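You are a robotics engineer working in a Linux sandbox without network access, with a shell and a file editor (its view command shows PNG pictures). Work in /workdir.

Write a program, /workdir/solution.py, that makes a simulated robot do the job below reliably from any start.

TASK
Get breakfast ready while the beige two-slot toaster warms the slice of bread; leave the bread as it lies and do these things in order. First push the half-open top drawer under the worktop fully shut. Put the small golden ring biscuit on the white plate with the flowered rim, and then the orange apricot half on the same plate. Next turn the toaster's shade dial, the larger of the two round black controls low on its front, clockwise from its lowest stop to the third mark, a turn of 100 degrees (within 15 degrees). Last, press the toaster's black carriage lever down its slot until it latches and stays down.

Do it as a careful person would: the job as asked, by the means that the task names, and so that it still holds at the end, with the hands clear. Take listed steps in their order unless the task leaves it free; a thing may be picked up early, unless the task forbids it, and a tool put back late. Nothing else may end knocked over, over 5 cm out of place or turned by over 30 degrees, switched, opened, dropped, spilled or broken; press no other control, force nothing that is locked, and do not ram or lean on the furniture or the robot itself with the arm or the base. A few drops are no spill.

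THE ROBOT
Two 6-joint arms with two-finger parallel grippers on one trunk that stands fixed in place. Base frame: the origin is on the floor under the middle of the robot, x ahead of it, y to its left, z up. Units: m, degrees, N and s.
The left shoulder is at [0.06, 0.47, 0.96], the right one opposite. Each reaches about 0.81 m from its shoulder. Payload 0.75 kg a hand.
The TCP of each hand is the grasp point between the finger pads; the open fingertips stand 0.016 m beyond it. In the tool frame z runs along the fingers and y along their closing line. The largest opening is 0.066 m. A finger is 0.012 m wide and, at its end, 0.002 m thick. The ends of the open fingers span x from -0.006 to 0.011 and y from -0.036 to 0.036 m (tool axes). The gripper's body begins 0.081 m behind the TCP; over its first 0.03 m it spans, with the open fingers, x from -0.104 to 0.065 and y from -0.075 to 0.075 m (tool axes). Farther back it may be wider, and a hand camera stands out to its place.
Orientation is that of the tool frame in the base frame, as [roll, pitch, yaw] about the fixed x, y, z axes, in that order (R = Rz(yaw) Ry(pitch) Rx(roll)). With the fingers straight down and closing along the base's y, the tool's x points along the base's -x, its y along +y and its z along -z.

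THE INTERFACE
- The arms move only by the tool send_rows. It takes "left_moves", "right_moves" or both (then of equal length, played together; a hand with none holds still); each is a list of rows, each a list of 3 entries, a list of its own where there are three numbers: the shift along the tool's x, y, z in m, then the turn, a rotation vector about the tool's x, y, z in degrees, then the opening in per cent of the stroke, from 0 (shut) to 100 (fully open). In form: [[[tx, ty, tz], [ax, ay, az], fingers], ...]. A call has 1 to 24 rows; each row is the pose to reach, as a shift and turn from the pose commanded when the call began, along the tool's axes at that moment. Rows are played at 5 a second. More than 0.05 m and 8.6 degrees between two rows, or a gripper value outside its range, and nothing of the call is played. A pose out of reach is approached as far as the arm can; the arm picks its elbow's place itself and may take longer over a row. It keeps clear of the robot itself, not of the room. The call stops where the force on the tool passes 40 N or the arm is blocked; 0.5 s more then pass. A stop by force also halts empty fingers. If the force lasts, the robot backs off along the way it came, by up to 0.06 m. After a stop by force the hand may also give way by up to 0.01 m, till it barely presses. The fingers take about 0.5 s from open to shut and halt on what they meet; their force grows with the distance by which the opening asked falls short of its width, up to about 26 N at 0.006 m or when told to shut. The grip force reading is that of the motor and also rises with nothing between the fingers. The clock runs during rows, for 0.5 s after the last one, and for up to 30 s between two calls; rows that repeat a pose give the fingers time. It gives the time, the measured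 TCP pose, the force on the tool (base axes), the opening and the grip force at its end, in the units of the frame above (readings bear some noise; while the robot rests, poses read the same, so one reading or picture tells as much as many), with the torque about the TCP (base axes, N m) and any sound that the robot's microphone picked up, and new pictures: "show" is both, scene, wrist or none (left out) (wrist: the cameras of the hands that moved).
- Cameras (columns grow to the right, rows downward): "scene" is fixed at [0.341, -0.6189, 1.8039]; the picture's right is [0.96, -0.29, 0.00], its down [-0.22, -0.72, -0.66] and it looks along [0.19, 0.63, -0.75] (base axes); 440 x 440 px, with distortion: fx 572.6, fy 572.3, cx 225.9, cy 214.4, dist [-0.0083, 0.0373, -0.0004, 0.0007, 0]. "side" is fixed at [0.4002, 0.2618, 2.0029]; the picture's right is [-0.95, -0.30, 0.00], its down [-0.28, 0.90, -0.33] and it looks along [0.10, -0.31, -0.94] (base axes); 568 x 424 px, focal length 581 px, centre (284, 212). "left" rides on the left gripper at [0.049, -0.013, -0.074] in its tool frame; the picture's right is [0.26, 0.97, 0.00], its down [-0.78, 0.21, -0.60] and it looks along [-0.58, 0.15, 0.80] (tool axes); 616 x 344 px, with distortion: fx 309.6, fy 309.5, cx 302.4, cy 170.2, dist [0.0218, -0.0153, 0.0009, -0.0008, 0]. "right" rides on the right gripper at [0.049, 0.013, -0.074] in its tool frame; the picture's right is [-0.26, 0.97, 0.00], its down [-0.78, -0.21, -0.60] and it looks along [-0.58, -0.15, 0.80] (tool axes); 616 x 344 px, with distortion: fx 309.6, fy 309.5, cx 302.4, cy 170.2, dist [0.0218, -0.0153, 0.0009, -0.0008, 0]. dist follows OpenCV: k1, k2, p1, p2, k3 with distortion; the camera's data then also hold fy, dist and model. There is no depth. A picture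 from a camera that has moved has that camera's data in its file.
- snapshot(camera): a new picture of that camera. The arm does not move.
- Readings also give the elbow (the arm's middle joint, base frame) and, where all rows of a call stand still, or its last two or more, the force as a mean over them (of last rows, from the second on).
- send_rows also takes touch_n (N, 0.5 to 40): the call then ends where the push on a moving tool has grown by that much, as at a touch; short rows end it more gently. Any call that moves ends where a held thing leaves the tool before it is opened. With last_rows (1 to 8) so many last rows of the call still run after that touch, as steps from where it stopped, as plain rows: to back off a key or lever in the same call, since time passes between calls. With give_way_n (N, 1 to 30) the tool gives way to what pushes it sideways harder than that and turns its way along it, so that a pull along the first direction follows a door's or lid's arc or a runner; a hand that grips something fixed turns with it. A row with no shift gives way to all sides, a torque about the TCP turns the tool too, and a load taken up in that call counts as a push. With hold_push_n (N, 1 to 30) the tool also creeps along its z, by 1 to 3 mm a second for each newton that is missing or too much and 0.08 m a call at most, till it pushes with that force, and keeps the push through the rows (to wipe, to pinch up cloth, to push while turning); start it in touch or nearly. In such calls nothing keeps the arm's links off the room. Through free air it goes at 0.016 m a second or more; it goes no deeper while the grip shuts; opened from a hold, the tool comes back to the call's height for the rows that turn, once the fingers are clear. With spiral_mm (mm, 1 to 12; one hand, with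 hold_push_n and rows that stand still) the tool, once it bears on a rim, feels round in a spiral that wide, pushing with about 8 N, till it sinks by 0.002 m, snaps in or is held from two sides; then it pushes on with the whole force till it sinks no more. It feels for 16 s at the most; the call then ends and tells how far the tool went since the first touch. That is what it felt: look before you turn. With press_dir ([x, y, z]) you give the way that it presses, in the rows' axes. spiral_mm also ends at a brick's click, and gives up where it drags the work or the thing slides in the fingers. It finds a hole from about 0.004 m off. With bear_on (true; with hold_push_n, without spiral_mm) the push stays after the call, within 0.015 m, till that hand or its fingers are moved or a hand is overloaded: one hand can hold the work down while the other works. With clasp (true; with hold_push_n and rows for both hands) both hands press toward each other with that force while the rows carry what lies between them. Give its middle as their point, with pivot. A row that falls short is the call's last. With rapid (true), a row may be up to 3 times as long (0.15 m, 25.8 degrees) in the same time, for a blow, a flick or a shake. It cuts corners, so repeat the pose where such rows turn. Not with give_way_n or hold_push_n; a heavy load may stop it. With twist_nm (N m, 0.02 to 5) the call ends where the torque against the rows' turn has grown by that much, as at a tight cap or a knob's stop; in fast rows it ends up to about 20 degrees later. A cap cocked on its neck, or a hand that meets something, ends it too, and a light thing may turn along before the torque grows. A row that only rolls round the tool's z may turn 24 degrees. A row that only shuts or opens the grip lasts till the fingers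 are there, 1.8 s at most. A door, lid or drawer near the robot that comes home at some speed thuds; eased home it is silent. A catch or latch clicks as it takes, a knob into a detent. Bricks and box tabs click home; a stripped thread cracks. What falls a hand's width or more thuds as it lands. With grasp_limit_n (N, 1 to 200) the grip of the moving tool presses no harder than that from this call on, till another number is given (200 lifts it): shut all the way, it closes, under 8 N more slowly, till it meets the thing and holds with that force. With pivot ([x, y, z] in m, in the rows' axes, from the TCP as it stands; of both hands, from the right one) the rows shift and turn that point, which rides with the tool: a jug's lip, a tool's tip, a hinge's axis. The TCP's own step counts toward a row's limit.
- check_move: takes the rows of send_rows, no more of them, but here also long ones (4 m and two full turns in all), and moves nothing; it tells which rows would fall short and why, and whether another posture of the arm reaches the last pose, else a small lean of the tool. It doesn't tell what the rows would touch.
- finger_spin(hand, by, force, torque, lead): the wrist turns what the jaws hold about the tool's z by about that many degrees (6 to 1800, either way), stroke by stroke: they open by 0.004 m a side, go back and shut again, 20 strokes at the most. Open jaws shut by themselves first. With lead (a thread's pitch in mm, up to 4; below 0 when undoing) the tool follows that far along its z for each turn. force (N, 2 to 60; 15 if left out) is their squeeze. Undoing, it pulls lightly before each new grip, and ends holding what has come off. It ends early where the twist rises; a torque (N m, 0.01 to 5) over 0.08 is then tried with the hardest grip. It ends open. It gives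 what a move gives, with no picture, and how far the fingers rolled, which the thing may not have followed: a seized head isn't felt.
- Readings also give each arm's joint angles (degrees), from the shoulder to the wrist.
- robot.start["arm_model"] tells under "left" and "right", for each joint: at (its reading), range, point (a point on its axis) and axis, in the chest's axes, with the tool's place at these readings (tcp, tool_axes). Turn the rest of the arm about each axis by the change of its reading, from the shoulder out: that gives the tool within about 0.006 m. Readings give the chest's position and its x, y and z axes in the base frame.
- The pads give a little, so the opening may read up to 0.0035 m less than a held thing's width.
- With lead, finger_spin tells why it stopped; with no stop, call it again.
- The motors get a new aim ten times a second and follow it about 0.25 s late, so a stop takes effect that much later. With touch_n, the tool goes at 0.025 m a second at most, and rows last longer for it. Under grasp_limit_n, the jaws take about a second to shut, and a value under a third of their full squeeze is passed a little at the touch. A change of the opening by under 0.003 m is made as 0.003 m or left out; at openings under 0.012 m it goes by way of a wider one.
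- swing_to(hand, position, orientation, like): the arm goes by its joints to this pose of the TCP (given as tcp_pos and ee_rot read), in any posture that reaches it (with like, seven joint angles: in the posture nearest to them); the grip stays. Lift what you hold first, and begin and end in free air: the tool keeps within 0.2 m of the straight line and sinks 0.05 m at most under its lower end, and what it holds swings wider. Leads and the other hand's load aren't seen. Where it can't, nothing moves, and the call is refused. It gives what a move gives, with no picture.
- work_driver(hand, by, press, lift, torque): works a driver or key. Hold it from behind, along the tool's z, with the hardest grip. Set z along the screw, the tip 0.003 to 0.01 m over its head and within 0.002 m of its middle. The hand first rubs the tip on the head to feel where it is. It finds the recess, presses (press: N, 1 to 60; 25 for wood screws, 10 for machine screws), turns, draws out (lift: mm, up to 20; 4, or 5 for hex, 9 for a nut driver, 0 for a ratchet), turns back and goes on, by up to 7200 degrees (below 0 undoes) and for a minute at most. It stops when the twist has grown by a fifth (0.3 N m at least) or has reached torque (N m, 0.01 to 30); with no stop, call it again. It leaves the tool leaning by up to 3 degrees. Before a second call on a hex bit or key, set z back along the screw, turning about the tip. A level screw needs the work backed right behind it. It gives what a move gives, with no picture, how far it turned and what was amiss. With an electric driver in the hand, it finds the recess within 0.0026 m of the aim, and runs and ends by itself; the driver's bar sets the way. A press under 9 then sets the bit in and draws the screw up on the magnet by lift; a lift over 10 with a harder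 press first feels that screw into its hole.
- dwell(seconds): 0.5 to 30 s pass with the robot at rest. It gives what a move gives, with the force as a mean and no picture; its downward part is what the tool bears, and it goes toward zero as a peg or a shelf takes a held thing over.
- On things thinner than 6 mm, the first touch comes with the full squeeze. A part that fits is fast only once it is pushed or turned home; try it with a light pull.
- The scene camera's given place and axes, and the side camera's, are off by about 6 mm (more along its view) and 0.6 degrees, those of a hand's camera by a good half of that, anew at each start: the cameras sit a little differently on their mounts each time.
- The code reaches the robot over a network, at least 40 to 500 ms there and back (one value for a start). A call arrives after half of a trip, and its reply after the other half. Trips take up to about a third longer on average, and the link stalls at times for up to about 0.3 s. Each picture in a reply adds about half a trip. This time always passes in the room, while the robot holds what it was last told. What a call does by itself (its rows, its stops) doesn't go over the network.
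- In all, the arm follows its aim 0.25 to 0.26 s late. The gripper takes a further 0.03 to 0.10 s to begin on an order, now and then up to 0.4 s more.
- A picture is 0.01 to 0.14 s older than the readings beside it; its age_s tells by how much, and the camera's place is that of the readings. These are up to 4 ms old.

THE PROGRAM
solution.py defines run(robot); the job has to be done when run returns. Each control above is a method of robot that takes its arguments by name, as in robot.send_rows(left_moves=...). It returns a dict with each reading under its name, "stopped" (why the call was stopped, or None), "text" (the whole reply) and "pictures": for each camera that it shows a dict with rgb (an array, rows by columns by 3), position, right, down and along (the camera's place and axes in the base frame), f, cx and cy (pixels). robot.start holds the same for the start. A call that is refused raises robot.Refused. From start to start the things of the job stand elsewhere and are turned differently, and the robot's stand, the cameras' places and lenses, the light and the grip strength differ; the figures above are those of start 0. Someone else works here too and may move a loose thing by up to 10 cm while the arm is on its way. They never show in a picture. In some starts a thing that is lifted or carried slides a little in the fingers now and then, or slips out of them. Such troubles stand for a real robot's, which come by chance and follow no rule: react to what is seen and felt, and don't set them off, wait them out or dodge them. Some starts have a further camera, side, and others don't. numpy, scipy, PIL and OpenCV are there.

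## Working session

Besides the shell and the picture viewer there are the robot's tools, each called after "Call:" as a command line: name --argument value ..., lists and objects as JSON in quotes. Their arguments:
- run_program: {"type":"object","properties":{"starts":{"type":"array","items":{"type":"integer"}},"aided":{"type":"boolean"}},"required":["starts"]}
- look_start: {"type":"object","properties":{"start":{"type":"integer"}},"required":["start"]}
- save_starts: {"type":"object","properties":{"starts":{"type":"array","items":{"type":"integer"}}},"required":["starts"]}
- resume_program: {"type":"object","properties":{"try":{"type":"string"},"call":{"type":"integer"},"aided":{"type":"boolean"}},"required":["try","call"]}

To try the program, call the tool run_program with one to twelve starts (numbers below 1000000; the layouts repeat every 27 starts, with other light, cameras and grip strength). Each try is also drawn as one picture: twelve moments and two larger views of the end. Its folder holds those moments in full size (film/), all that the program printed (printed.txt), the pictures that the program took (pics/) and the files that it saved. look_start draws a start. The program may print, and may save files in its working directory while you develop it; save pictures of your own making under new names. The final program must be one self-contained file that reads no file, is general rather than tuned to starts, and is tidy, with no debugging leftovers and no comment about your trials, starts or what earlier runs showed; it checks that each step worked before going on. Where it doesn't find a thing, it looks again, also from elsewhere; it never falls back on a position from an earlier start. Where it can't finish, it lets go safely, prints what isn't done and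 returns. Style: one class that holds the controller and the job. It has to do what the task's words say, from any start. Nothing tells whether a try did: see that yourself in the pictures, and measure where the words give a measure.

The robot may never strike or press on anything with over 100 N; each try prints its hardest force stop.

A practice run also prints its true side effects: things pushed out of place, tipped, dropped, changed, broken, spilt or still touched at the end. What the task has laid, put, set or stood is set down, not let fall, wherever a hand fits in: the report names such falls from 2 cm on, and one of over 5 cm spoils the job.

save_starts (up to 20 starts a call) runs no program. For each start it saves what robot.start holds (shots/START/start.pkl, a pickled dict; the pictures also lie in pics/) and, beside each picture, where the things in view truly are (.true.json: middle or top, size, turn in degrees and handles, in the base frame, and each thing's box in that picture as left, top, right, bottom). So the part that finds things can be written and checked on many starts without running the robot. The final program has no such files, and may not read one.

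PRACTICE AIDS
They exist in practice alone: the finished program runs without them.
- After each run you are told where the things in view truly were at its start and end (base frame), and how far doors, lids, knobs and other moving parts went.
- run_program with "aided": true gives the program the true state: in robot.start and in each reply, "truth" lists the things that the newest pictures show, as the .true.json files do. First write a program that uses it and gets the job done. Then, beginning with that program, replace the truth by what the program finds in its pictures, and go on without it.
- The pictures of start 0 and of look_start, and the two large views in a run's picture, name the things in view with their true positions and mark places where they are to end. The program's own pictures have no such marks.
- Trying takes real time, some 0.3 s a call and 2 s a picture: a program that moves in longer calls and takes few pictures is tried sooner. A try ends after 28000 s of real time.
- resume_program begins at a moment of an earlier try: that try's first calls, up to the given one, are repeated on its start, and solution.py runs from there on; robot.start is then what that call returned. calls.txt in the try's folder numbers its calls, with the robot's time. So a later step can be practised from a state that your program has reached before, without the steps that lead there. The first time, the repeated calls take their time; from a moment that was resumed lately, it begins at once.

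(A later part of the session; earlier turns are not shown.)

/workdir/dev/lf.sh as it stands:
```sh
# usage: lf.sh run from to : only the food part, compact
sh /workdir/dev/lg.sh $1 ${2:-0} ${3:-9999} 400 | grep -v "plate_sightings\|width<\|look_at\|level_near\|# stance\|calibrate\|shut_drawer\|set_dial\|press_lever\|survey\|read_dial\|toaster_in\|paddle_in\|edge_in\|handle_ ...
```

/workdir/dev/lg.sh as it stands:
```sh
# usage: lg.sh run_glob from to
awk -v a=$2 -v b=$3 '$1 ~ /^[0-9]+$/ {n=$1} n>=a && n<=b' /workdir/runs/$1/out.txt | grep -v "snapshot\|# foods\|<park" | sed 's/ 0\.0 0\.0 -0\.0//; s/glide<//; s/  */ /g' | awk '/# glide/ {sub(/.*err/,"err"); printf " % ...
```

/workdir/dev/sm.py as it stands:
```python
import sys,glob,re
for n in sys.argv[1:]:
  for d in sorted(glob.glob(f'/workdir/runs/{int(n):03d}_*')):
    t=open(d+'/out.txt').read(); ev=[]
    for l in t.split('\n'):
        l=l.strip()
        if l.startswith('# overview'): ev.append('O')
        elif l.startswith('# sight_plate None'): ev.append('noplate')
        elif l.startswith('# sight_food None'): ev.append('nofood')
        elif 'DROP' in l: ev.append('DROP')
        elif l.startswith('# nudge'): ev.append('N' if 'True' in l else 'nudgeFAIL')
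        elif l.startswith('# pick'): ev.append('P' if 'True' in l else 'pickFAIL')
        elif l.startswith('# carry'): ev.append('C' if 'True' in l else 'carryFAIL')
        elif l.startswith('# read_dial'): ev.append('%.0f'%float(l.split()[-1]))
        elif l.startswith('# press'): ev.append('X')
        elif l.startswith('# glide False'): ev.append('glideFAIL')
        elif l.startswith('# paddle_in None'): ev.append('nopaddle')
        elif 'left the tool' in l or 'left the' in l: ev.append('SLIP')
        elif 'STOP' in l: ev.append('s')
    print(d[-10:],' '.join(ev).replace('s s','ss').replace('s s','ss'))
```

Call:
run_program --starts '[326,1307,980,871,544,2036,2145,2254,2363,2472,2581,2690]'

```text
start 326: the program ran to its end; ended at 381 s after 347 calls; force stops 13, the hardest at 40 N; side effects: none; picture: runs/031_start326/film.png
truly, at the start (base frame, m): top right sink run drawer middle [0.732, -0.206, 0.778], slid to 0.09 (shut 0.0, open 0.475); ring biscuit middle [0.722, 0.274, 0.915], turned 103.0 degrees; floral plate middle [0.66, 0.1, 0.92], turned 90.0 degrees; apricot half middle [0.627, -0.11, 0.918], turned -158.0 degrees; toaster browning dial middle [0.692, -0.15, 0.948], turned to 0.0 degrees (shut 0.0, open 250.0); toaster lever middle [0.801, -0.12, 1.036], slid to -0.0 (shut 0.0, open 0.076); tongs middle [0.635, 0.506, 0.925], turned 90.0 degrees
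truly, at the end (base frame, m): top right sink run drawer middle [0.822, -0.206, 0.778], slid to 0.0001 (shut 0.0, open 0.475); ring biscuit middle [0.655, 0.132, 0.92], turned 90.0 degrees; floral plate middle [0.66, 0.1, 0.92], turned 90.0 degrees; apricot half middle [0.649, 0.072, 0.923], turned -150.0 degrees; toaster browning dial middle [0.692, -0.15, 0.948], turned to 100.1 degrees (shut 0.0, open 250.0); toaster lever middle [0.801, -0.12, 0.961], slid to 0.0754 (shut 0.0, open 0.076); tongs middle [0.635, 0.506, 0.925], turned 90.0 degrees
truly, parts that move: top right sink run drawer slides from 0 (shut) to 475 (open) mm: 90 at the start, 0.1 to 90 on the way, 0.1 at the end; toaster browning dial turns from 0 (shut) to 250 (open) degrees: 0 at the start, 0 to 100.4 on the way, 100.1 at the end; toaster lever slides from 0 (shut) to 76 (open) mm: -0 at the start, -0 to 76 on the way, 75.4 at the end; right hot plate heat dial turns from 210 (shut) to 0 (open) degrees: 210 at the start, 210 to 210 on the way, 210 at the end; waffle iron switch slides from 0 (shut) to 14 (open) mm: -0 at the start, -0 to -0 on the way, -0 at the end; toaster cancel button slides from 0 (shut) to 2 (open) mm: -0 at the start, -0 to -0 on the way, -0 at the end; waffle iron lid turns from 0 (shut) to 102 (open) degrees: -0 at the start, -0 to -0 on the way, -0 at the end; blender speed dial turns from 0 (shut) to 120 (open) degrees: 0 at the start, 0 to 0 on the way, 0 at the end
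Breakfast is ready.

start 1307: the program ran to its end; ended at 417 s after 360 calls; force stops 3, the hardest at 40 N; side effects: none; picture: runs/031_start1307/film.png
truly, at the start (base frame, m): top right sink run drawer middle [0.732, -0.206, 0.778], slid to 0.09 (shut 0.0, open 0.475); ring biscuit middle [0.723, 0.308, 0.915], turned 15.0 degrees; floral plate middle [0.66, 0.1, 0.92], turned 90.0 degrees; apricot half middle [0.622, -0.087, 0.918], turned -62.0 degrees; toaster browning dial middle [0.692, -0.15, 0.948], turned to 0.0 degrees (shut 0.0, open 250.0); toaster lever middle [0.801, -0.12, 1.036], slid to -0.0 (shut 0.0, open 0.076); tongs middle [0.635, 0.506, 0.925], turned 90.0 degrees
truly, at the end (base frame, m): top right sink run drawer middle [0.822, -0.206, 0.778], slid to 0.0001 (shut 0.0, open 0.475); ring biscuit middle [0.644, 0.128, 0.92], turned 0.0 degrees; floral plate middle [0.66, 0.1, 0.92], turned 90.0 degrees; apricot half middle [0.654, 0.064, 0.923], turned -54.0 degrees; toaster browning dial middle [0.692, -0.15, 0.948], turned to 100.0 degrees (shut 0.0, open 250.0); toaster lever middle [0.801, -0.12, 0.961], slid to 0.0754 (shut 0.0, open 0.076); tongs middle [0.635, 0.506, 0.925], turned 90.0 degrees
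truly, parts that move: top right sink run drawer slides from 0 (shut) to 475 (open) mm: 90 at the start, 0.1 to 90 on the way, 0.1 at the end; toaster browning dial turns from 0 (shut) to 250 (open) degrees: 0 at the start, 0 to 100.1 on the way, 100 at the end; toaster lever slides from 0 (shut) to 76 (open) mm: -0 at the start, -0 to 76 on the way, 75.4 at the end; right hot plate heat dial turns from 210 (shut) to 0 (open) degrees: 210 at the start, 210 to 210 on the way, 210 at the end; waffle iron switch slides from 0 (shut) to 14 (open) mm: -0 at the start, -0 to -0 on the way, -0 at the end; toaster cancel button slides from 0 (shut) to 2 (open) mm: -0 at the start, -0 to -0 on the way, -0 at the end; waffle iron lid turns from 0 (shut) to 102 (open) degrees: -0 at the start, -0 to -0 on the way, -0 at the end; blender speed dial turns from 0 (shut) to 120 (open) degrees: 0 at the start, 0 to 0 on the way, 0 at the end
Breakfast is ready.

start 980: the program ran to its end; ended at 349 s after 290 calls; force stops 2, the hardest at 40 N; side effects: none; picture: runs/031_start980/film.png
truly, at the start (base frame, m): top right sink run drawer middle [0.732, -0.256, 0.778], slid to 0.09 (shut 0.0, open 0.475); ring biscuit middle [0.671, 0.229, 0.915], turned 20.0 degrees; floral plate middle [0.66, 0.05, 0.92], turned 90.0 degrees; apricot half middle [0.612, -0.096, 0.918], turned -159.0 degrees; toaster browning dial middle [0.692, -0.2, 0.948], turned to 0.0 degrees (shut 0.0, open 250.0); toaster lever middle [0.801, -0.17, 1.036], slid to -0.0 (shut 0.0, open 0.076); tongs middle [0.635, 0.456, 0.925], turned 90.0 degrees
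truly, at the end (base frame, m): top right sink run drawer middle [0.822, -0.256, 0.778], slid to 0.0 (shut 0.0, open 0.475); ring biscuit middle [0.646, 0.078, 0.92], turned -4.0 degrees; floral plate middle [0.66, 0.05, 0.92], turned 90.0 degrees; apricot half middle [0.624, 0.024, 0.923], turned -158.0 degrees; toaster browning dial middle [0.692, -0.2, 0.948], turned to 99.9 degrees (shut 0.0, open 250.0); toaster lever middle [0.801, -0.17, 0.961], slid to 0.0754 (shut 0.0, open 0.076); tongs middle [0.635, 0.456, 0.925], turned 90.0 degrees
truly, parts that move: top right sink run drawer slides from 0 (shut) to 475 (open) mm: 90 at the start, 0 to 90 on the way, 0 at the end; toaster browning dial turns from 0 (shut) to 250 (open) degrees: 0 at the start, 0 to 99.9 on the way, 99.9 at the end; toaster lever slides from 0 (shut) to 76 (open) mm: -0 at the start, -0 to 76 on the way, 75.4 at the end; right hot plate heat dial turns from 210 (shut) to 0 (open) degrees: 210 at the start, 210 to 210 on the way, 210 at the end; waffle iron switch slides from 0 (shut) to 14 (open) mm: -0 at the start, -0 to -0 on the way, -0 at the end; toaster cancel button slides from 0 (shut) to 2 (open) mm: -0 at the start, -0 to -0 on the way, -0 at the end; waffle iron lid turns from 0 (shut) to 102 (open) degrees: -0 at the start, -0 to -0 on the way, -0 at the end; blender speed dial turns from 0 (shut) to 120 (open) degrees: 0 at the start, 0 to 0 on the way, 0 at the end
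Breakfast is ready.

start 871: the program ran to its end; ended at 506 s after 349 calls; force stops 4, the hardest at 40 N; side effects: none; picture: runs/031_start871/film.png
truly, at the start (base frame, m): top right sink run drawer middle [0.732, -0.206, 0.778], slid to 0.09 (shut 0.0, open 0.475); ring biscuit middle [0.675, 0.249, 0.915], turned 114.0 degrees; floral plate middle [0.66, 0.1, 0.92], turned 90.0 degrees; apricot half middle [0.614, -0.105, 0.918], turned -175.0 degrees; toaster browning dial middle [0.692, -0.15, 0.948], turned to 0.0 degrees (shut 0.0, open 250.0); toaster lever middle [0.801, -0.12, 1.036], slid to -0.0 (shut 0.0, open 0.076); tongs middle [0.635, 0.506, 0.925], turned 90.0 degrees
truly, at the end (base frame, m): top right sink run drawer middle [0.822, -0.206, 0.778], slid to 0.0 (shut 0.0, open 0.475); ring biscuit middle [0.639, 0.129, 0.92], turned 117.0 degrees; floral plate middle [0.66, 0.1, 0.92], turned 90.0 degrees; apricot half middle [0.663, 0.079, 0.923], turned -171.0 degrees; toaster browning dial middle [0.692, -0.15, 0.948], turned to 99.9 degrees (shut 0.0, open 250.0); toaster lever middle [0.801, -0.12, 0.961], slid to 0.0754 (shut 0.0, open 0.076); tongs middle [0.635, 0.506, 0.925], turned 90.0 degrees
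truly, parts that move: top right sink run drawer slides from 0 (shut) to 475 (open) mm: 90 at the start, 0 to 90 on the way, 0 at the end; toaster browning dial turns from 0 (shut) to 250 (open) degrees: 0 at the start, 0 to 99.9 on the way, 99.9 at the end; toaster lever slides from 0 (shut) to 76 (open) mm: -0 at the start, -0 to 75.9 on the way, 75.4 at the end; right hot plate heat dial turns from 210 (shut) to 0 (open) degrees: 210 at the start, 210 to 210 on the way, 210 at the end; waffle iron switch slides from 0 (shut) to 14 (open) mm: -0 at the start, -0 to -0 on the way, -0 at the end; toaster cancel button slides from 0 (shut) to 2 (open) mm: -0 at the start, -0 to -0 on the way, -0 at the end; waffle iron lid turns from 0 (shut) to 102 (open) degrees: -0 at the start, -0 to -0 on the way, -0 at the end; blender speed dial turns from 0 (shut) to 120 (open) degrees: 0 at the start, 0 to 0 on the way, 0 at the end
Breakfast is ready.

start 544: the program ran to its end; ended at 358 s after 334 calls; force stops 2, the hardest at 40 N; side effects: none; picture: runs/031_start544/film.png
truly, at the start (base frame, m): top right sink run drawer middle [0.732, -0.206, 0.778], slid to 0.09 (shut 0.0, open 0.475); ring biscuit middle [0.661, 0.305, 0.915], turned -122.0 degrees; floral plate middle [0.652, 0.108, 0.92], turned -90.0 degrees; apricot half middle [0.627, -0.14, 0.918], turned 125.0 degrees; toaster browning dial middle [0.692, -0.15, 0.948], turned to 0.0 degrees (shut 0.0, open 250.0); toaster lever middle [0.801, -0.12, 1.036], slid to -0.0 (shut 0.0, open 0.076); tongs middle [0.635, 0.506, 0.925], turned 90.0 degrees
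truly, at the end (base frame, m): top right sink run drawer middle [0.822, -0.206, 0.778], slid to 0.0 (shut 0.0, open 0.475); ring biscuit middle [0.637, 0.135, 0.92], turned -137.0 degrees; floral plate middle [0.652, 0.108, 0.92], turned -90.0 degrees; apricot half middle [0.668, 0.075, 0.923], turned 119.0 degrees; toaster browning dial middle [0.692, -0.15, 0.948], turned to 100.0 degrees (shut 0.0, open 250.0); toaster lever middle [0.801, -0.12, 0.961], slid to 0.0754 (shut 0.0, open 0.076); tongs middle [0.635, 0.506, 0.925], turned 90.0 degrees
truly, parts that move: top right sink run drawer slides from 0 (shut) to 475 (open) mm: 90 at the start, -0 to 90 on the way, 0 at the end; toaster browning dial turns from 0 (shut) to 250 (open) degrees: 0 at the start, 0 to 100 on the way, 100 at the end; toaster lever slides from 0 (shut) to 76 (open) mm: -0 at the start, -0 to 76 on the way, 75.4 at the end; right hot plate heat dial turns from 210 (shut) to 0 (open) degrees: 210 at the start, 210 to 210 on the way, 210 at the end; waffle iron switch slides from 0 (shut) to 14 (open) mm: -0 at the start, -0 to -0 on the way, -0 at the end; waffle iron lid turns from 0 (shut) to 102 (open) degrees: -0 at the start, -0 to -0 on the way, -0 at the end; toaster cancel button slides from 0 (shut) to 2 (open) mm: -0 at the start, -0 to -0 on the way, -0 at the end; blender speed dial turns from 0 (shut) to 120 (open) degrees: 0 at the start, 0 to 0 on the way, 0 at the end
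Breakfast is ready.

start 2036: the program ran to its end; ended at 465 s after 342 calls; force stops 2, the hardest at 40 N; side effects: none; picture: runs/031_start2036/film.png
truly, at the start (base frame, m): top right sink run drawer middle [0.732, -0.206, 0.778], slid to 0.09 (shut 0.0, open 0.475); ring biscuit middle [0.723, 0.308, 0.915], turned 15.0 degrees; floral plate middle [0.66, 0.1, 0.92], turned 90.0 degrees; apricot half middle [0.622, -0.087, 0.918], turned -62.0 degrees; toaster browning dial middle [0.692, -0.15, 0.948], turned to 0.0 degrees (shut 0.0, open 250.0); toaster lever middle [0.801, -0.12, 1.036], slid to -0.0 (shut 0.0, open 0.076); tongs middle [0.635, 0.506, 0.925], turned 90.0 degrees
truly, at the end (base frame, m): top right sink run drawer middle [0.822, -0.206, 0.778], slid to 0.0 (shut 0.0, open 0.475); ring biscuit middle [0.644, 0.126, 0.92], turned -1.0 degrees; floral plate middle [0.66, 0.1, 0.92], turned 90.0 degrees; apricot half middle [0.662, 0.074, 0.923], turned -55.0 degrees; toaster browning dial middle [0.692, -0.151, 0.948], turned to 100.0 degrees (shut 0.0, open 250.0); toaster lever middle [0.801, -0.12, 0.961], slid to 0.0754 (shut 0.0, open 0.076); tongs middle [0.635, 0.506, 0.925], turned 90.0 degrees
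truly, parts that move: top right sink run drawer slides from 0 (shut) to 475 (open) mm: 90 at the start, 0 to 90 on the way, 0 at the end; toaster browning dial turns from 0 (shut) to 250 (open) degrees: 0 at the start, 0 to 100 on the way, 100 at the end; toaster lever slides from 0 (shut) to 76 (open) mm: -0 at the start, -0 to 76 on the way, 75.4 at the end; right hot plate heat dial turns from 210 (shut) to 0 (open) degrees: 210 at the start, 210 to 210 on the way, 210 at the end; waffle iron switch slides from 0 (shut) to 14 (open) mm: -0 at the start, -0 to -0 on the way, -0 at the end; toaster cancel button slides from 0 (shut) to 2 (open) mm: -0 at the start, -0 to -0 on the way, -0 at the end; waffle iron lid turns from 0 (shut) to 102 (open) degrees: -0 at the start, -0 to -0 on the way, -0 at the end; blender speed dial turns from 0 (shut) to 120 (open) degrees: 0 at the start, 0 to 0 on the way, 0 at the end
Breakfast is ready.

start 2145: the program ran to its end; ended at 403 s after 323 calls; force stops 0; side effects: none; picture: runs/031_start2145/film.png
truly, at the start (base frame, m): top right sink run drawer middle [0.732, -0.206, 0.778], slid to 0.09 (shut 0.0, open 0.475); ring biscuit middle [0.613, 0.279, 0.915], turned 37.0 degrees; floral plate middle [0.66, 0.1, 0.92], turned 90.0 degrees; apricot half middle [0.613, -0.124, 0.918], turned 56.0 degrees; toaster browning dial middle [0.692, -0.15, 0.948], turned to 0.0 degrees (shut 0.0, open 250.0); toaster lever middle [0.801, -0.12, 1.036], slid to -0.0 (shut 0.0, open 0.076); tongs middle [0.635, 0.506, 0.925], turned 90.0 degrees
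truly, at the end (base frame, m): top right sink run drawer middle [0.822, -0.206, 0.778], slid to 0.0 (shut 0.0, open 0.475); ring biscuit middle [0.643, 0.128, 0.92], turned 25.0 degrees; floral plate middle [0.66, 0.099, 0.92], turned 90.0 degrees; apricot half middle [0.646, 0.059, 0.923], turned 45.0 degrees; toaster browning dial middle [0.692, -0.15, 0.948], turned to 99.9 degrees (shut 0.0, open 250.0); toaster lever middle [0.801, -0.12, 0.961], slid to 0.0754 (shut 0.0, open 0.076); tongs middle [0.635, 0.506, 0.925], turned 90.0 degrees
truly, parts that move: top right sink run drawer slides from 0 (shut) to 475 (open) mm: 90 at the start, 0 to 90 on the way, 0 at the end; toaster browning dial turns from 0 (shut) to 250 (open) degrees: 0 at the start, 0 to 99.9 on the way, 99.9 at the end; toaster lever slides from 0 (shut) to 76 (open) mm: -0 at the start, -0 to 76 on the way, 75.4 at the end; right hot plate heat dial turns from 210 (shut) to 0 (open) degrees: 210 at the start, 210 to 210 on the way, 210 at the end; waffle iron switch slides from 0 (shut) to 14 (open) mm: -0 at the start, -0 to -0 on the way, -0 at the end; waffle iron lid turns from 0 (shut) to 102 (open) degrees: -0 at the start, -0 to -0 on the way, -0 at the end; toaster cancel button slides from 0 (shut) to 2 (open) mm: -0 at the start, -0 to -0 on the way, -0 at the end; blender speed dial turns from 0 (shut) to 120 (open) degrees: 0 at the start, 0 to 0 on the way, 0 at the end
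Breakfast is ready.

start 2254: the program ran to its end; ended at 338 s after 322 calls; force stops 0; side effects: none; picture: runs/031_start2254/film.png
truly, at the start (base frame, m): top right sink run drawer middle [0.732, -0.206, 0.778], slid to 0.09 (shut 0.0, open 0.475); ring biscuit middle [0.724, 0.292, 0.915], turned 80.0 degrees; floral plate middle [0.66, 0.1, 0.92], turned 90.0 degrees; apricot half middle [0.656, -0.108, 0.918], turned 137.0 degrees; toaster browning dial middle [0.692, -0.15, 0.948], turned to 0.0 degrees (shut 0.0, open 250.0); toaster lever middle [0.801, -0.12, 1.036], slid to -0.0 (shut 0.0, open 0.076); tongs middle [0.635, 0.506, 0.925], turned 90.0 degrees
truly, at the end (base frame, m): top right sink run drawer middle [0.822, -0.206, 0.778], slid to 0.0 (shut 0.0, open 0.475); ring biscuit middle [0.649, 0.132, 0.92], turned 59.0 degrees; floral plate middle [0.66, 0.1, 0.92], turned 90.0 degrees; apricot half middle [0.64, 0.076, 0.923], turned 161.0 degrees; toaster browning dial middle [0.692, -0.15, 0.948], turned to 99.9 degrees (shut 0.0, open 250.0); toaster lever middle [0.801, -0.12, 0.961], slid to 0.0754 (shut 0.0, open 0.076); tongs middle [0.635, 0.506, 0.925], turned 90.0 degrees
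truly, parts that move: top right sink run drawer slides from 0 (shut) to 475 (open) mm: 90 at the start, 0 to 90 on the way, 0 at the end; toaster browning dial turns from 0 (shut) to 250 (open) degrees: 0 at the start, 0 to 99.9 on the way, 99.9 at the end; toaster lever slides from 0 (shut) to 76 (open) mm: -0 at the start, -0 to 76 on the way, 75.4 at the end; right hot plate heat dial turns from 210 (shut) to 0 (open) degrees: 210 at the start, 210 to 210 on the way, 210 at the end; waffle iron switch slides from 0 (shut) to 14 (open) mm: -0 at the start, -0 to -0 on the way, -0 at the end; toaster cancel button slides from 0 (shut) to 2 (open) mm: -0 at the start, -0 to -0 on the way, -0 at the end; waffle iron lid turns from 0 (shut) to 102 (open) degrees: -0 at the start, -0 to -0 on the way, -0 at the end; blender speed dial turns from 0 (shut) to 120 (open) degrees: 0 at the start, 0 to 0 on the way, 0 at the end
Breakfast is ready.

start 2363: the program ran to its end; ended at 360 s after 285 calls; force stops 0; side effects: none; picture: runs/031_start2363/film.png
truly, at the start (base frame, m): top right sink run drawer middle [0.732, -0.206, 0.778], slid to 0.09 (shut 0.0, open 0.475); ring biscuit middle [0.606, 0.32, 0.915], turned 127.0 degrees; floral plate middle [0.66, 0.1, 0.92], turned 90.0 degrees; apricot half middle [0.602, -0.093, 0.918], turned 31.0 degrees; toaster browning dial middle [0.692, -0.15, 0.948], turned to 0.0 degrees (shut 0.0, open 250.0); toaster lever middle [0.801, -0.12, 1.036], slid to -0.0 (shut 0.0, open 0.076); tongs middle [0.635, 0.506, 0.925], turned 90.0 degrees
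truly, at the end (base frame, m): top right sink run drawer middle [0.822, -0.206, 0.778], slid to 0.0 (shut 0.0, open 0.475); ring biscuit middle [0.639, 0.129, 0.92], turned 119.0 degrees; floral plate middle [0.66, 0.1, 0.92], turned 90.0 degrees; apricot half middle [0.66, 0.079, 0.923], turned 42.0 degrees; toaster browning dial middle [0.692, -0.15, 0.948], turned to 99.8 degrees (shut 0.0, open 250.0); toaster lever middle [0.801, -0.12, 0.961], slid to 0.0754 (shut 0.0, open 0.076); tongs middle [0.635, 0.506, 0.925], turned 90.0 degrees
truly, parts that move: top right sink run drawer slides from 0 (shut) to 475 (open) mm: 90 at the start, 0 to 90 on the way, 0 at the end; toaster browning dial turns from 0 (shut) to 250 (open) degrees: 0 at the start, 0 to 99.8 on the way, 99.8 at the end; toaster lever slides from 0 (shut) to 76 (open) mm: -0 at the start, -0 to 76 on the way, 75.4 at the end; right hot plate heat dial turns from 210 (shut) to 0 (open) degrees: 210 at the start, 210 to 210 on the way, 210 at the end; waffle iron switch slides from 0 (shut) to 14 (open) mm: -0 at the start, -0 to -0 on the way, -0 at the end; waffle iron lid turns from 0 (shut) to 102 (open) degrees: -0 at the start, -0 to -0 on the way, -0 at the end; toaster cancel button slides from 0 (shut) to 2 (open) mm: -0 at the start, -0 to -0 on the way, -0 at the end; blender speed dial turns from 0 (shut) to 120 (open) degrees: 0 at the start, 0 to 0 on the way, 0 at the end
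Breakfast is ready.

start 2472: the program ran to its end; ended at 339 s after 286 calls; force stops 0; side effects: none; picture: runs/031_start2472/film.png
truly, at the start (base frame, m): top right sink run drawer middle [0.732, -0.206, 0.778], slid to 0.09 (shut 0.0, open 0.475); ring biscuit middle [0.635, 0.269, 0.915], turned 160.0 degrees; floral plate middle [0.66, 0.1, 0.92], turned 90.0 degrees; apricot half middle [0.613, -0.057, 0.918], turned -93.0 degrees; toaster browning dial middle [0.692, -0.15, 0.948], turned to 0.0 degrees (shut 0.0, open 250.0); toaster lever middle [0.801, -0.12, 1.036], slid to -0.0 (shut 0.0, open 0.076); tongs middle [0.635, 0.506, 0.925], turned 90.0 degrees
truly, at the end (base frame, m): top right sink run drawer middle [0.822, -0.206, 0.778], slid to 0.0 (shut 0.0, open 0.475); ring biscuit middle [0.647, 0.128, 0.92], turned 149.0 degrees; floral plate middle [0.66, 0.1, 0.92], turned 90.0 degrees; apricot half middle [0.649, 0.074, 0.923], turned -103.0 degrees; toaster browning dial middle [0.692, -0.149, 0.948], turned to 99.9 degrees (shut 0.0, open 250.0); toaster lever middle [0.801, -0.12, 0.961], slid to 0.0754 (shut 0.0, open 0.076); tongs middle [0.635, 0.506, 0.925], turned 90.0 degrees
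truly, parts that move: top right sink run drawer slides from 0 (shut) to 475 (open) mm: 90 at the start, 0 to 90 on the way, 0 at the end; toaster browning dial turns from 0 (shut) to 250 (open) degrees: 0 at the start, 0 to 99.9 on the way, 99.9 at the end; toaster lever slides from 0 (shut) to 76 (open) mm: -0 at the start, -0 to 75.8 on the way, 75.4 at the end; right hot plate heat dial turns from 210 (shut) to 0 (open) degrees: 210 at the start, 210 to 210 on the way, 210 at the end; waffle iron switch slides from 0 (shut) to 14 (open) mm: -0 at the start, -0 to -0 on the way, -0 at the end; toaster cancel button slides from 0 (shut) to 2 (open) mm: -0 at the start, -0 to -0 on the way, -0 at the end; waffle iron lid turns from 0 (shut) to 102 (open) degrees: -0 at the start, -0 to -0 on the way, -0 at the end; blender speed dial turns from 0 (shut) to 120 (open) degrees: 0 at the start, 0 to 0 on the way, 0 at the end
Breakfast is ready.

start 2581: the program ran to its end; ended at 474 s after 402 calls; force stops 1, the hardest at 40 N; side effects: none; picture: runs/031_start2581/film.png
truly, at the start (base frame, m): top right sink run drawer middle [0.732, -0.206, 0.778], slid to 0.09 (shut 0.0, open 0.475); ring biscuit middle [0.709, 0.264, 0.915], turned -180.0 degrees; floral plate middle [0.66, 0.1, 0.92], turned 90.0 degrees; apricot half middle [0.6, -0.112, 0.918], turned -50.0 degrees; toaster browning dial middle [0.692, -0.15, 0.948], turned to 0.0 degrees (shut 0.0, open 250.0); toaster lever middle [0.801, -0.12, 1.036], slid to -0.0 (shut 0.0, open 0.076); tongs middle [0.635, 0.506, 0.925], turned 90.0 degrees
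truly, at the end (base frame, m): top right sink run drawer middle [0.822, -0.206, 0.778], slid to 0.0 (shut 0.0, open 0.475); ring biscuit middle [0.648, 0.125, 0.92], turned 178.0 degrees; floral plate middle [0.66, 0.1, 0.92], turned 90.0 degrees; apricot half middle [0.665, 0.072, 0.923], turned -63.0 degrees; toaster browning dial middle [0.692, -0.15, 0.948], turned to 99.9 degrees (shut 0.0, open 250.0); toaster lever middle [0.801, -0.12, 0.961], slid to 0.0754 (shut 0.0, open 0.076); tongs middle [0.635, 0.506, 0.925], turned 90.0 degrees
truly, parts that move: top right sink run drawer slides from 0 (shut) to 475 (open) mm: 90 at the start, 0 to 90 on the way, 0 at the end; toaster browning dial turns from 0 (shut) to 250 (open) degrees: 0 at the start, 0 to 99.9 on the way, 99.9 at the end; toaster lever slides from 0 (shut) to 76 (open) mm: -0 at the start, -0 to 76 on the way, 75.4 at the end; right hot plate heat dial turns from 210 (shut) to 0 (open) degrees: 210 at the start, 210 to 210 on the way, 210 at the end; waffle iron switch slides from 0 (shut) to 14 (open) mm: -0 at the start, -0 to -0 on the way, -0 at the end; toaster cancel button slides from 0 (shut) to 2 (open) mm: -0 at the start, -0 to -0 on the way, -0 at the end; waffle iron lid turns from 0 (shut) to 102 (open) degrees: -0 at the start, -0 to -0 on the way, -0 at the end; blender speed dial turns from 0 (shut) to 120 (open) degrees: 0 at the start, 0 to 0 on the way, 0 at the end
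Breakfast is ready.

start 2690: the program ran to its end; ended at 388 s after 323 calls; force stops 0; side effects: none; picture: runs/031_start2690/film.png
truly, at the start (base frame, m): top right sink run drawer middle [0.732, -0.206, 0.778], slid to 0.09 (shut 0.0, open 0.475); ring biscuit middle [0.716, 0.329, 0.915], turned 45.0 degrees; floral plate middle [0.66, 0.1, 0.92], turned 90.0 degrees; apricot half middle [0.637, -0.138, 0.918], turned 17.0 degrees; toaster browning dial middle [0.692, -0.15, 0.948], turned to 0.0 degrees (shut 0.0, open 250.0); toaster lever middle [0.801, -0.12, 1.036], slid to -0.0 (shut 0.0, open 0.076); tongs middle [0.635, 0.506, 0.925], turned 90.0 degrees
truly, at the end (base frame, m): top right sink run drawer middle [0.822, -0.206, 0.778], slid to 0.0 (shut 0.0, open 0.475); ring biscuit middle [0.636, 0.127, 0.92], turned 26.0 degrees; floral plate middle [0.66, 0.1, 0.92], turned 90.0 degrees; apricot half middle [0.643, 0.075, 0.923], turned 25.0 degrees; toaster browning dial middle [0.692, -0.15, 0.948], turned to 99.9 degrees (shut 0.0, open 250.0); toaster lever middle [0.801, -0.12, 0.961], slid to 0.0754 (shut 0.0, open 0.076); tongs middle [0.635, 0.506, 0.925], turned 90.0 degrees
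truly, parts that move: top right sink run drawer slides from 0 (shut) to 475 (open) mm: 90 at the start, 0 to 90 on the way, 0 at the end; toaster browning dial turns from 0 (shut) to 250 (open) degrees: 0 at the start, 0 to 99.9 on the way, 99.9 at the end; toaster lever slides from 0 (shut) to 76 (open) mm: -0 at the start, -0 to 75.9 on the way, 75.4 at the end; right hot plate heat dial turns from 210 (shut) to 0 (open) degrees: 210 at the start, 210 to 210 on the way, 210 at the end; waffle iron switch slides from 0 (shut) to 14 (open) mm: -0 at the start, -0 to -0 on the way, -0 at the end; waffle iron lid turns from 0 (shut) to 102 (open) degrees: -0 at the start, -0 to -0 on the way, -0 at the end; toaster cancel button slides from 0 (shut) to 2 (open) mm: -0 at the start, -0 to -0 on the way, -0 at the end; blender speed dial turns from 0 (shut) to 120 (open) degrees: 0 at the start, 0 to 0 on the way, 0 at the end
Breakfast is ready.
```

```bash
cd /workdir; cat dev/src/*.py > solution.py; md5sum solution.py dev/final_candidate_30.py; cd dev; python3 sm.py 31; for s in 326 1307 980 871 544 2036 2581; do echo == $s; grep STOP ../runs/031_start$s/out.txt | cut -c1-230; done
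```

```text
16b508c35c84d7948e6c154427351f08  solution.py
16b508c35c84d7948e6c154427351f08  dev/final_candidate_30.py
_start1307 X O P C O O P C O P C ss O -0 25 62 s 68 101 X
_start2036 X O P C O O P C O P C ss O 0 31 67 101 X
_start2145 X O P C O O P C O P C O -1 32 67 99 X
_start2254 X O P C O O P C O P C O 1 34 67 100 X
_start2363 X O P C O O P C O 0 32 65 99 X
_start2472 X O P C O O P C O -0 35 69 102 X
_start2581 X O P s C O O O P C O P C O 0 33 67 100 X
_start2690 X O P C O O P C O P C O 2 35 66 100 X
1_start326 X O P sss C s O O P C O s P ss C ssssss O 1 34 67 101 X
1_start544 X O P C O O P C O P C ss O -1 31 68 100 X
1_start871 X O P C O O P C O P C ssss O 0 33 67 100 X
1_start980 X O P C ss O O P C O -1 33 67 99 X
== 326
118 l glide<carry [710.6 260.7 964.4] tilt 35.6 F [-29.  10.  -5.] w 0.0444 5.7 STOP  in row 3 (left hand): F 40 N
120 l glide<carry [704.7 248.9 958.2] tilt 35.3 F [-12.   5.  -3.] w 0.0444 4.8 STOP  in row 3 (left hand): F 40 N
122 l glide<carry [695.  226.8 960.1] tilt 35.4 F [-5.  2. -0.] w 0.0444 5.4 STOP  in row 4 (left hand): F 40 N
129 l glide<put [649.3 133.4 947.9] tilt 34.4 F [-16.  10.  -6.] w 0.0444 5.2 STOP  in row 5 (left hand): F 40 N
193 l glide<pick [550.   -1.5 983.9] tilt 36.0 F [-21.  22.  -8.] w 0.066 0.1 STOP  in row 4 (left hand): F 40 N
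205 l glide<carry [605.  -46.5 957. ] tilt 57.3 F [-11.  12.  -0.] w 0.0352 3.4 STOP  in row 4 (left hand): F 40 N
207 l glide<carry [612.2 -29.6 957.9] tilt 55.0 F [-10.  10.   1.] w 0.0352 3.2 STOP  in row 3 (left hand): F 40 N
214 l glide<put [649.9  69.4 951.5] tilt 40.9 F [-28.  20.  -6.] w 0.0352 3.6 STOP  in row 5 (left hand): F 40 N
216 l glide<put [650.6  71.3 942. ] tilt 40.4 F [-23.  16.  -7.] w 0.0352 3.2 STOP  in row 4 (left hand): F 40 N
218 l glide<put [650.   70.7 936.4] tilt 40.2 F [-23.  16.  -6.] w 0.0352 3.2 STOP  in row 3 (left hand): F 40 N
220 l glide<put [650.3  70.2 935.4] tilt 40.5 F [-26.  17.  -5.] w 0.0352 2.8 STOP  in row 3 (left hand): F 40 N
224 l steady<fingers<put [651.2  70.7 934.5] tilt 40.8 F [-27.  18.  -6.] w 0.0352 3.5 STOP  (left hand): F 40 N
228 l glide<shift<park [641.   77.6 984.8] tilt 41.3 F [-31.  21.  -8.] w 0.0492 0.0 STOP  in row 2 (left hand): F 40 N
== 1307
218 l glide<put [652.8  68.2 935.9] tilt 41.0 F [-5.  3. -0.] w 0.03 4.6 STOP  in row 3 (left hand): F 40 N
220 l glide<put [652.2  68.3 938.6] tilt 41.1 F [-2.  2. -0.] w 0.03 4.7 STOP  in row 2 (left hand): F 40 N
284 r set_dial [ 684.4 -146.1  956.9] tilt 58.7 F [-22. -20.  -0.] w 0.0233 13.3 STOP  in row 3 (right hand): F 40 N
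== 980
123 l glide<put [637.8  80.1 948.2] tilt 36.9 F [11. -8.  2.] w 0.0379 4.5 STOP  in row 4 (left hand): F 40 N
125 l glide<put [637.9  80.8 937.1] tilt 36.6 F [-21.  14.  -7.] w 0.0379 4.9 STOP  in row 4 (left hand): F 40 N
== 871
216 l glide<put [664.   77.3 945.4] tilt 42.9 F [-29.  19.  -5.] w 0.0347 3.0 STOP  in row 6 (left hand): F 40 N
218 l glide<put [663.8  76.2 935. ] tilt 42.9 F [-28.  18.  -5.] w 0.0343 2.7 STOP  in row 4 (left hand): F 40 N
220 l glide<put [663.   77.  931.4] tilt 42.5 F [-25.  17.  -5.] w 0.034 2.9 STOP  in row 2 (left hand): F 40 N
222 l glide<put [663.5  77.6 931.1] tilt 42.6 F [-17.  12.  -4.] w 0.034 3.8 STOP  in row 2 (left hand): F 40 N
== 544
203 l glide<put [671.6  71.7 938.7] tilt 45.8 F [-22.  13.  -5.] w 0.0315 3.8 STOP  in row 6 (left hand): F 40 N
205 l glide<put [672.2  71.6 934. ] tilt 46.5 F [-26.  17.  -4.] w 0.0315 3.7 STOP  in row 2 (left hand): F 40 N
== 2036
216 l glide<put [668.   70.4 940.6] tilt 44.3 F [-24.  16.  -5.] w 0.0322 2.6 STOP  in row 6 (left hand): F 40 N
218 l glide<put [667.7  70.  935.1] tilt 44.7 F [ 4. -3.  1.] w 0.0319 2.5 STOP  in row 2 (left hand): F 40 N
== 2581
118 l glide<carry [703.2 248.4 951.7] tilt 34.8 F [-15.   4.  -3.] w 0.0387 3.7 STOP  in row 3 (left hand): F 40 N
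```

```bash
cd /workdir/dev; sh lf.sh 031_start2581 100 260 170 | head -90
```

```text
 # sight_food {place=[0.7148 0.2657 0.9095] level=0.9095}
 # plate_stance {place=[0.6496 0.1306 0.9326] gap=0.0106 h-30 t35}
108 l pick [670.3 279.8 962. ] t34.8 F [-1. 0. 4.] w 0.066 0.1 err [ 0.2 0.7 -0.2]
111 l pick [713.5 265.7 937.5] t34.8 F [-34. 10. -5.] w 0.066 0.0 err [ 0.1 -1. -1.3]
112 l pick [712.8 265.4 927.3] t35.5 F [ 34. -11. 3.] w 0.066 0.1 err [-0.5 -1. 3.2]
113 l steady<fingers<pick [713.4 265.2 927.7] t35.7 F [20. -8. 2.] w 0.066 0.1
114 l fingers<pick [713.2 266.5 928. ] t35.6 F [16. -4. 1.] w 0.0387 3.1
 # pick True
116 l carry [712.4 266.7 953. ] t34.9 F [-26. 8. -7.] w 0.0387 3.4 err [-0.7 0.4 -7.8]
118 l carry [703.2 248.4 951.7] t34.8 F [-15. 4. -3.] w 0.0387 3.7 STOP in row 3 (left hand): F 40 N
119 l steady<carry [703.6 248.6 951.8] t34.9 F [ 2. -2. -2.] w 0.0387 3.2
120 l carry [649.2 131.4 961.6] t34.8 F [-30. 18. -6.] w 0.0387 3.3 err [-0.2 0.7 0.7]
 # carry True
125 l put [649. 129.9 941.4] t35.4 F [ 27. -14. 4.] w 0.0387 2.9 err [-0.3 -0.4 5.4]
127 l put [649.4 129.9 935.1] t35.2 F [ 6. -3. 6.] w 0.0387 3.8 err [-0. -0.9 -0.1]
128 l steady<fingers<put [649.6 130.2 935.6] t35.2 F [-10. 6. -5.] w 0.0387 3.6
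129 l fingers<put [650.3 129.8 935.3] t35.6 F [13. -7. 1.] w 0.053 0.1
130 l shift<put [644.6 132.7 974.6] t35.1 F [ -2. 0. -10.] w 0.053 0.0 err [-0.6 -0. -2.7] err [0.6 1.1 1.7]
 # overview {kind=ring biscuit place=[0.6654 0.1507 0.917 ] on_rim=[0.6577 0.1376 0.931 ]}
 # overview {kind=apricot half place=[ 0.611 -0.0945 0.917 ] on_rim=[ 0.6043 -0.1035 0.931 ]}
 # sight_plate [0.667 0.102 0.931]
 # sight_food {place=[ 0.6054 -0.1091 0.909 ] level=0.909}
 # plate_stance {place=[0.6708 0.0721 0.9317] gap=0.0077 h-43 t47} err [-0.9 1.2 2.8]
 # sight_plate [0.666 0.098 0.931]
 # sight_food {place=[ 0.6046 -0.1128 0.908 ] level=0.908}
 # plate_stance {gap=-1}
 # relay_stance {place=[ 0.6087 -0.053 0.9276] gap=0.004 h37 t35} err [-0.7 -0.5 2.8]
 # sight_plate [0.667 0.102 0.931]
 # sight_food {place=[ 0.605 -0.1086 0.909 ] level=0.909}
 # plate_stance {place=[0.6708 0.0721 0.9317] gap=0.0077 h-43 t47} err [-0.6 0. 1.5]
 # sight_plate [0.666 0.098 0.931]
 # sight_food {place=[ 0.6036 -0.1133 0.909 ] level=0.909}
 # plate_stance {gap=-1}
 # relay_stance {place=[ 0.6087 -0.053 0.9276] gap=0.004 h37 t35} err [-1.1 1. 1.3]
 # overview {kind=apricot half place=[ 0.611 -0.0945 0.917 ] on_rim=[ 0.6043 -0.1035 0.931 ]}
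 # sight_plate [0.668 0.102 0.931]
 # sight_food {place=[ 0.6062 -0.1096 0.9085] level=0.9085}
 # plate_stance {place=[0.6716 0.0718 0.9317] gap=0.0054 h-33 t47} err [-0.4 0.6 0.9]
 # sight_plate [0.664 0.099 0.931]
 # sight_food {place=[ 0.6041 -0.113 0.9085] level=0.9085}
 # plate_stance {place=[0.627 0.0675 0.9285] gap=-0.0067 h43 t67}
 # relay_stance {place=[ 0.6087 -0.062 0.9276] gap=0.0072 h37 t35}
226 r pick [ 564.5 -140. 957.9] t34.7 F [4. 3. 6.] w 0.066 0.0 err [-0.7 -1. -3.2]
229 r pick [ 601.7 -113.4 936.3] t34.7 F [-21. -14. -3.] w 0.066 0.1 err [-0.3 -0.3 -1.3]
230 r pick [ 602.8 -114.4 927.2] t35.2 F [ 8. 4. 15.] w 0.0657 0.0 err [ 0.3 -0.6 4.2]
231 r steady<fingers<pick [ 602.9 -114. 927.4] t35.3 F [-9. -5. -4.] w 0.066 0.2
232 r fingers<pick [ 603. -114. 927.9] t35.3 F [-6. -4. 0.] w 0.0387 2.5
 # pick True
234 r carry [ 603. -114.6 937.2] t35.3 F [-1. -1. -9.] w 0.0387 2.9 err [-0.4 -0.1 -2.5]
236 r carry [607.9 -62.6 937.4] t34.6 F [-26. -20. -4.] w 0.0387 2.7 err [-1.2 -0.3 -2.2]
 # carry True
241 r put [607.9 -61.1 927.9] t35.1 F [-13. -10. 0.] w 0.0387 2.9 err [-0.5 1. -3.6]
243 r steady<fingers<put [607.8 -60.8 928.8] t35.0 F [-18. -13. -6.] w 0.0387 3.3
244 r fingers<put [608. -60.6 930.6] t35.1 F [-16. -12. -5.] w 0.0527 0.0
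245 r shift<put [604. -64.7 972. ] t34.8 F [-2. -0. -9.] w 0.0527 0.0 err [-0. -0.3 -2.2] err [0.2 0.5 1.2]
 # overview {kind=apricot half place=[ 0.6164 -0.0394 0.917 ] on_rim=[ 0.6096 -0.0494 0.931 ]}
 # sight_plate [0.667 0.102 0.931]
```

```bash
cd /workdir/dev; sh lf.sh 031_start1307 140 240 170 | head -70; sh lg.sh 031_start1307 275 300 200 | head -40
```

```text
 # sight_food {place=[ 0.6221 -0.0839 0.9095] level=0.9095}
 # plate_stance {place=[0.6488 0.0697 0.9323] gap=0.0096 h-34 t41} err [-0.7 -0.5 0.1]
 # sight_plate [0.6671 0.105 0.931 ]
 # sight_food {place=[ 0.621 -0.0843 0.911 ] level=0.911}
 # plate_stance {gap=-1}
 # relay_stance {place=[ 0.6047 -0.066 0.9276] gap=0.0089 h37 t35}
162 r pick [ 581.4 -108.2 962.7] t35.0 F [24. 16. 3.] w 0.0657 0.0 err [-1.2 3.1 -1.4]
165 r pick [618.1 -84.7 937.7] t35.0 F [-29. -19. -6.] w 0.0657 0.0 err [-1.2 0.1 -3.5]
166 r pick [620.3 -85.1 929.4] t35.5 F [ 6. 4. 12.] w 0.0657 0.1 err [1.5 0. 3.9]
167 r steady<fingers<pick [621.2 -85.9 930.6] t35.6 F [-7. -4. -2.] w 0.0657 0.2
168 r fingers<pick [622.6 -84.3 932.6] t36.3 F [14. 9. 1.] w 0.0386 3.0
 # pick True
170 r carry [622.9 -85.1 944. ] t36.0 F [-8. -6. -9.] w 0.0386 2.7 err [ 0.6 -0.6 -0.1]
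172 r carry [602.8 -67.2 938.9] t34.0 F [-9. -7. -9.] w 0.0386 3.0 err [-1.9 -1.1 -4.2]
 # carry True
177 r put [604.4 -65.8 933.5] t35.0 F [18. 13. -0.] w 0.0386 2.5 err [-0.2 0.4 -1.2]
179 r steady<fingers<put [604.6 -65.6 934.3] t35.2 F [-15. -10. -6.] w 0.0386 2.7
180 r fingers<put [604.6 -65.6 934.3] t35.2 F [ 0. 0. -0.] w 0.0527 0.0
181 r shift<put [602.2 -68.8 975.4] t35.2 F [-6. -4. -9.] w 0.0527 0.1 err [ 1.8 0.6 -1.7] err [ 0.1 -0.2 0.8]
 # overview {kind=apricot half place=[ 0.6055 -0.0581 0.917 ] on_rim=[ 0.6019 -0.0658 0.931 ]}
 # sight_plate [0.6601 0.099 0.931 ]
 # sight_food {place=[ 0.6052 -0.0628 0.9095] level=0.9095}
 # plate_stance {place=[0.6528 0.0687 0.9323] gap=0.0096 h-34 t41}
200 l pick [564.4 -45.5 961.7] t50.2 F [-21. 26. -1.] w 0.0657 0.2 err [ 0.3 -1.2 0.9]
203 l pick [601.5 -62. 935.4] t62.7 F [-19. 23. 4.] w 0.0657 0.0 err [-0.1 -0.2 -0.4]
204 l pick [601.2 -62.9 924.3] t63.8 F [ 13. -19. 7.] w 0.0655 0.1 err [ 0.2 -0.6 4.5]
205 l steady<fingers<pick [601.3 -63.6 926.3] t64.0 F [-12. 17. -2.] w 0.0657 0.1
206 l fingers<pick [601.3 -63.4 927.3] t64.0 F [-2. 3. 0.] w 0.034 8.1
 # pick True
209 l carry [601.2 -63. 956.9] t63.7 F [-3. 5. -8.] w 0.03 4.6 err [ 0.3 1. -4.2]
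211 l carry [651.4 68.8 962.1] t41.0 F [ 8. -6. 6.] w 0.03 4.3 err [-1.4 -0. -1. ]
 # carry True
216 l put [653.8 68.8 942.5] t41.1 F [ 15. -10. 0.] w 0.03 5.2 err [1.3 0.3 4.7]
218 l put [652.8 68.2 935.9] t41.0 F [-5. 3. -0.] w 0.03 4.6 STOP in row 3 (left hand): F 40 N
219 l steady<put [653.1 68.6 935.9] t41.0 F [-5. 3. -3.] w 0.03 4.6
220 l put [652.2 68.3 938.6] t41.1 F [-2. 2. -0.] w 0.03 4.7 STOP in row 2 (left hand): F 40 N
221 l steady<put [652.9 68.5 941.7] t41.3 F [ 20. -13. 3.] w 0.03 4.6
222 l put [652.4 68.1 937.1] t41.1 F [-4. 4. 3.] w 0.03 4.5 err [-0.3 -0.5 -1.7]
223 l steady<fingers<put [652.9 68.8 937.1] t41.1 F [-6. 4. -5.] w 0.03 4.7
224 l fingers<put [652.4 68.1 937.1] t41.1 F [ 8. -6. -0.] w 0.0441 0.1
225 l shift<put [647.1 72.5 976.6] t40.8 F [ 6. -4. -7.] w 0.0441 0.1 err [ 0.2 0.9 -2.1] err [0.4 0.1 1.8]
 # overview {kind=apricot half place=[0.6552 0.0772 0.917 ] on_rim=[0.6509 0.0674 0.931 ]}


 # read_dial 62.117
277 r steady<fingers<set_dial [ 644.1 -147.9 958.3] tilt 57.0 F [-2. -1. -4.] w 0.0659 0.0
278 r fingers<set_dial [ 644.3 -146.9 959.4] tilt 57.3 F [ 7. 5. -1.] w 0.0439 0.0
279 r set_dial [ 661.7 -144.2 957.5] tilt 59.5 F [-23. -20. -1.] w 0.0439 0.0 err [-1.1 0.8 0.7]
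280 r set_dial [ 682.9 -144.2 955.9] tilt 59.8 F [-29. -23. -2.] w 0.0439 0.2 err [ 0.6 0.7 -0.4]
281 r steady<fingers<set_dial [ 683.8 -145.4 955.9] tilt 59.9 F [ 0. 1. -1.] w 0.0439 0.1
282 r fingers<set_dial [ 684.9 -145. 956.9] tilt 60.1 F [-7. -7. -0.] w 0.0235 13.0
283 r width<fingers<set_dial [ 684.7 -145.4 956.8] tilt 60.1 F [-6. -7. -1.] w 0.0235 13.0
284 r set_dial [ 684.4 -146.1 956.9] tilt 58.7 F [-22. -20. -0.] w 0.0233 13.3 STOP in row 3 (right hand): F 40 N
285 r steady<set_dial [ 684.4 -145.7 957.2] tilt 58.6 F [7. 6. 1.] w 0.0233 12.5
286 r steady<fingers<set_dial [ 684.3 -146. 956.6] tilt 58.6 F [8. 6. 0.] w 0.0233 12.8
287 r fingers<set_dial [ 684.7 -146.3 957.3] tilt 58.9 F [-5. -5. -0.] w 0.0443 0.0
288 r shift<set_dial [ 660.3 -147.7 955. ] tilt 58.6 F [26. 19. -2.] w 0.0443 0.0 err [ 0.7 -0.7 -2.3]
289 r steady<fingers<set_dial [ 660.2 -146.9 955.4] tilt 58.9 F [ 8. 7. -0.] w 0.0443 0.0
290 r fingers<set_dial [ 660.5 -147. 955.8] tilt 59.0 F [-4. -4. 0.] w 0.0659 0.2
291 r read_dial<set_dial [ 642.8 -148.5 956.1] tilt 57.0 F [22. 18. -2.] w 0.0659 0.2 err [-0.1 0.5 -0.9]
 # read_dial 67.8664
294 r steady<fingers<set_dial [ 643. -149. 957.1] tilt 57.2 F [ 9. 8. -2.] w 0.0659 0.0
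295 r fingers<set_dial [ 642.7 -148.8 956.6] tilt 57.1 F [ 7. 5. -1.] w 0.043 0.0
296 r set_dial [ 661.8 -146.7 957.2] tilt 59.1 F [-24. -19. -1.] w 0.043 0.2 err [-1.1 -0.8 0.1]
297 r set_dial [ 682.4 -144.8 956.1] tilt 59.0 F [-28. -22. -2.] w 0.043 0.1 err [-0.5 0.7 -1.6]
298 r steady<fingers<set_dial [ 682.7 -144.6 958.6] tilt 58.9 F [-18. -14. -4.] w 0.043 0.2
299 r fingers<set_dial [ 682.9 -144.3 958.3] tilt 59.0 F [13. 10. 1.] w 0.0231 12.6
300 r width<fingers<set_dial [ 683. -143.9 959.6] tilt 59.1 F [13. 10. 1.] w 0.0231 12.2
```

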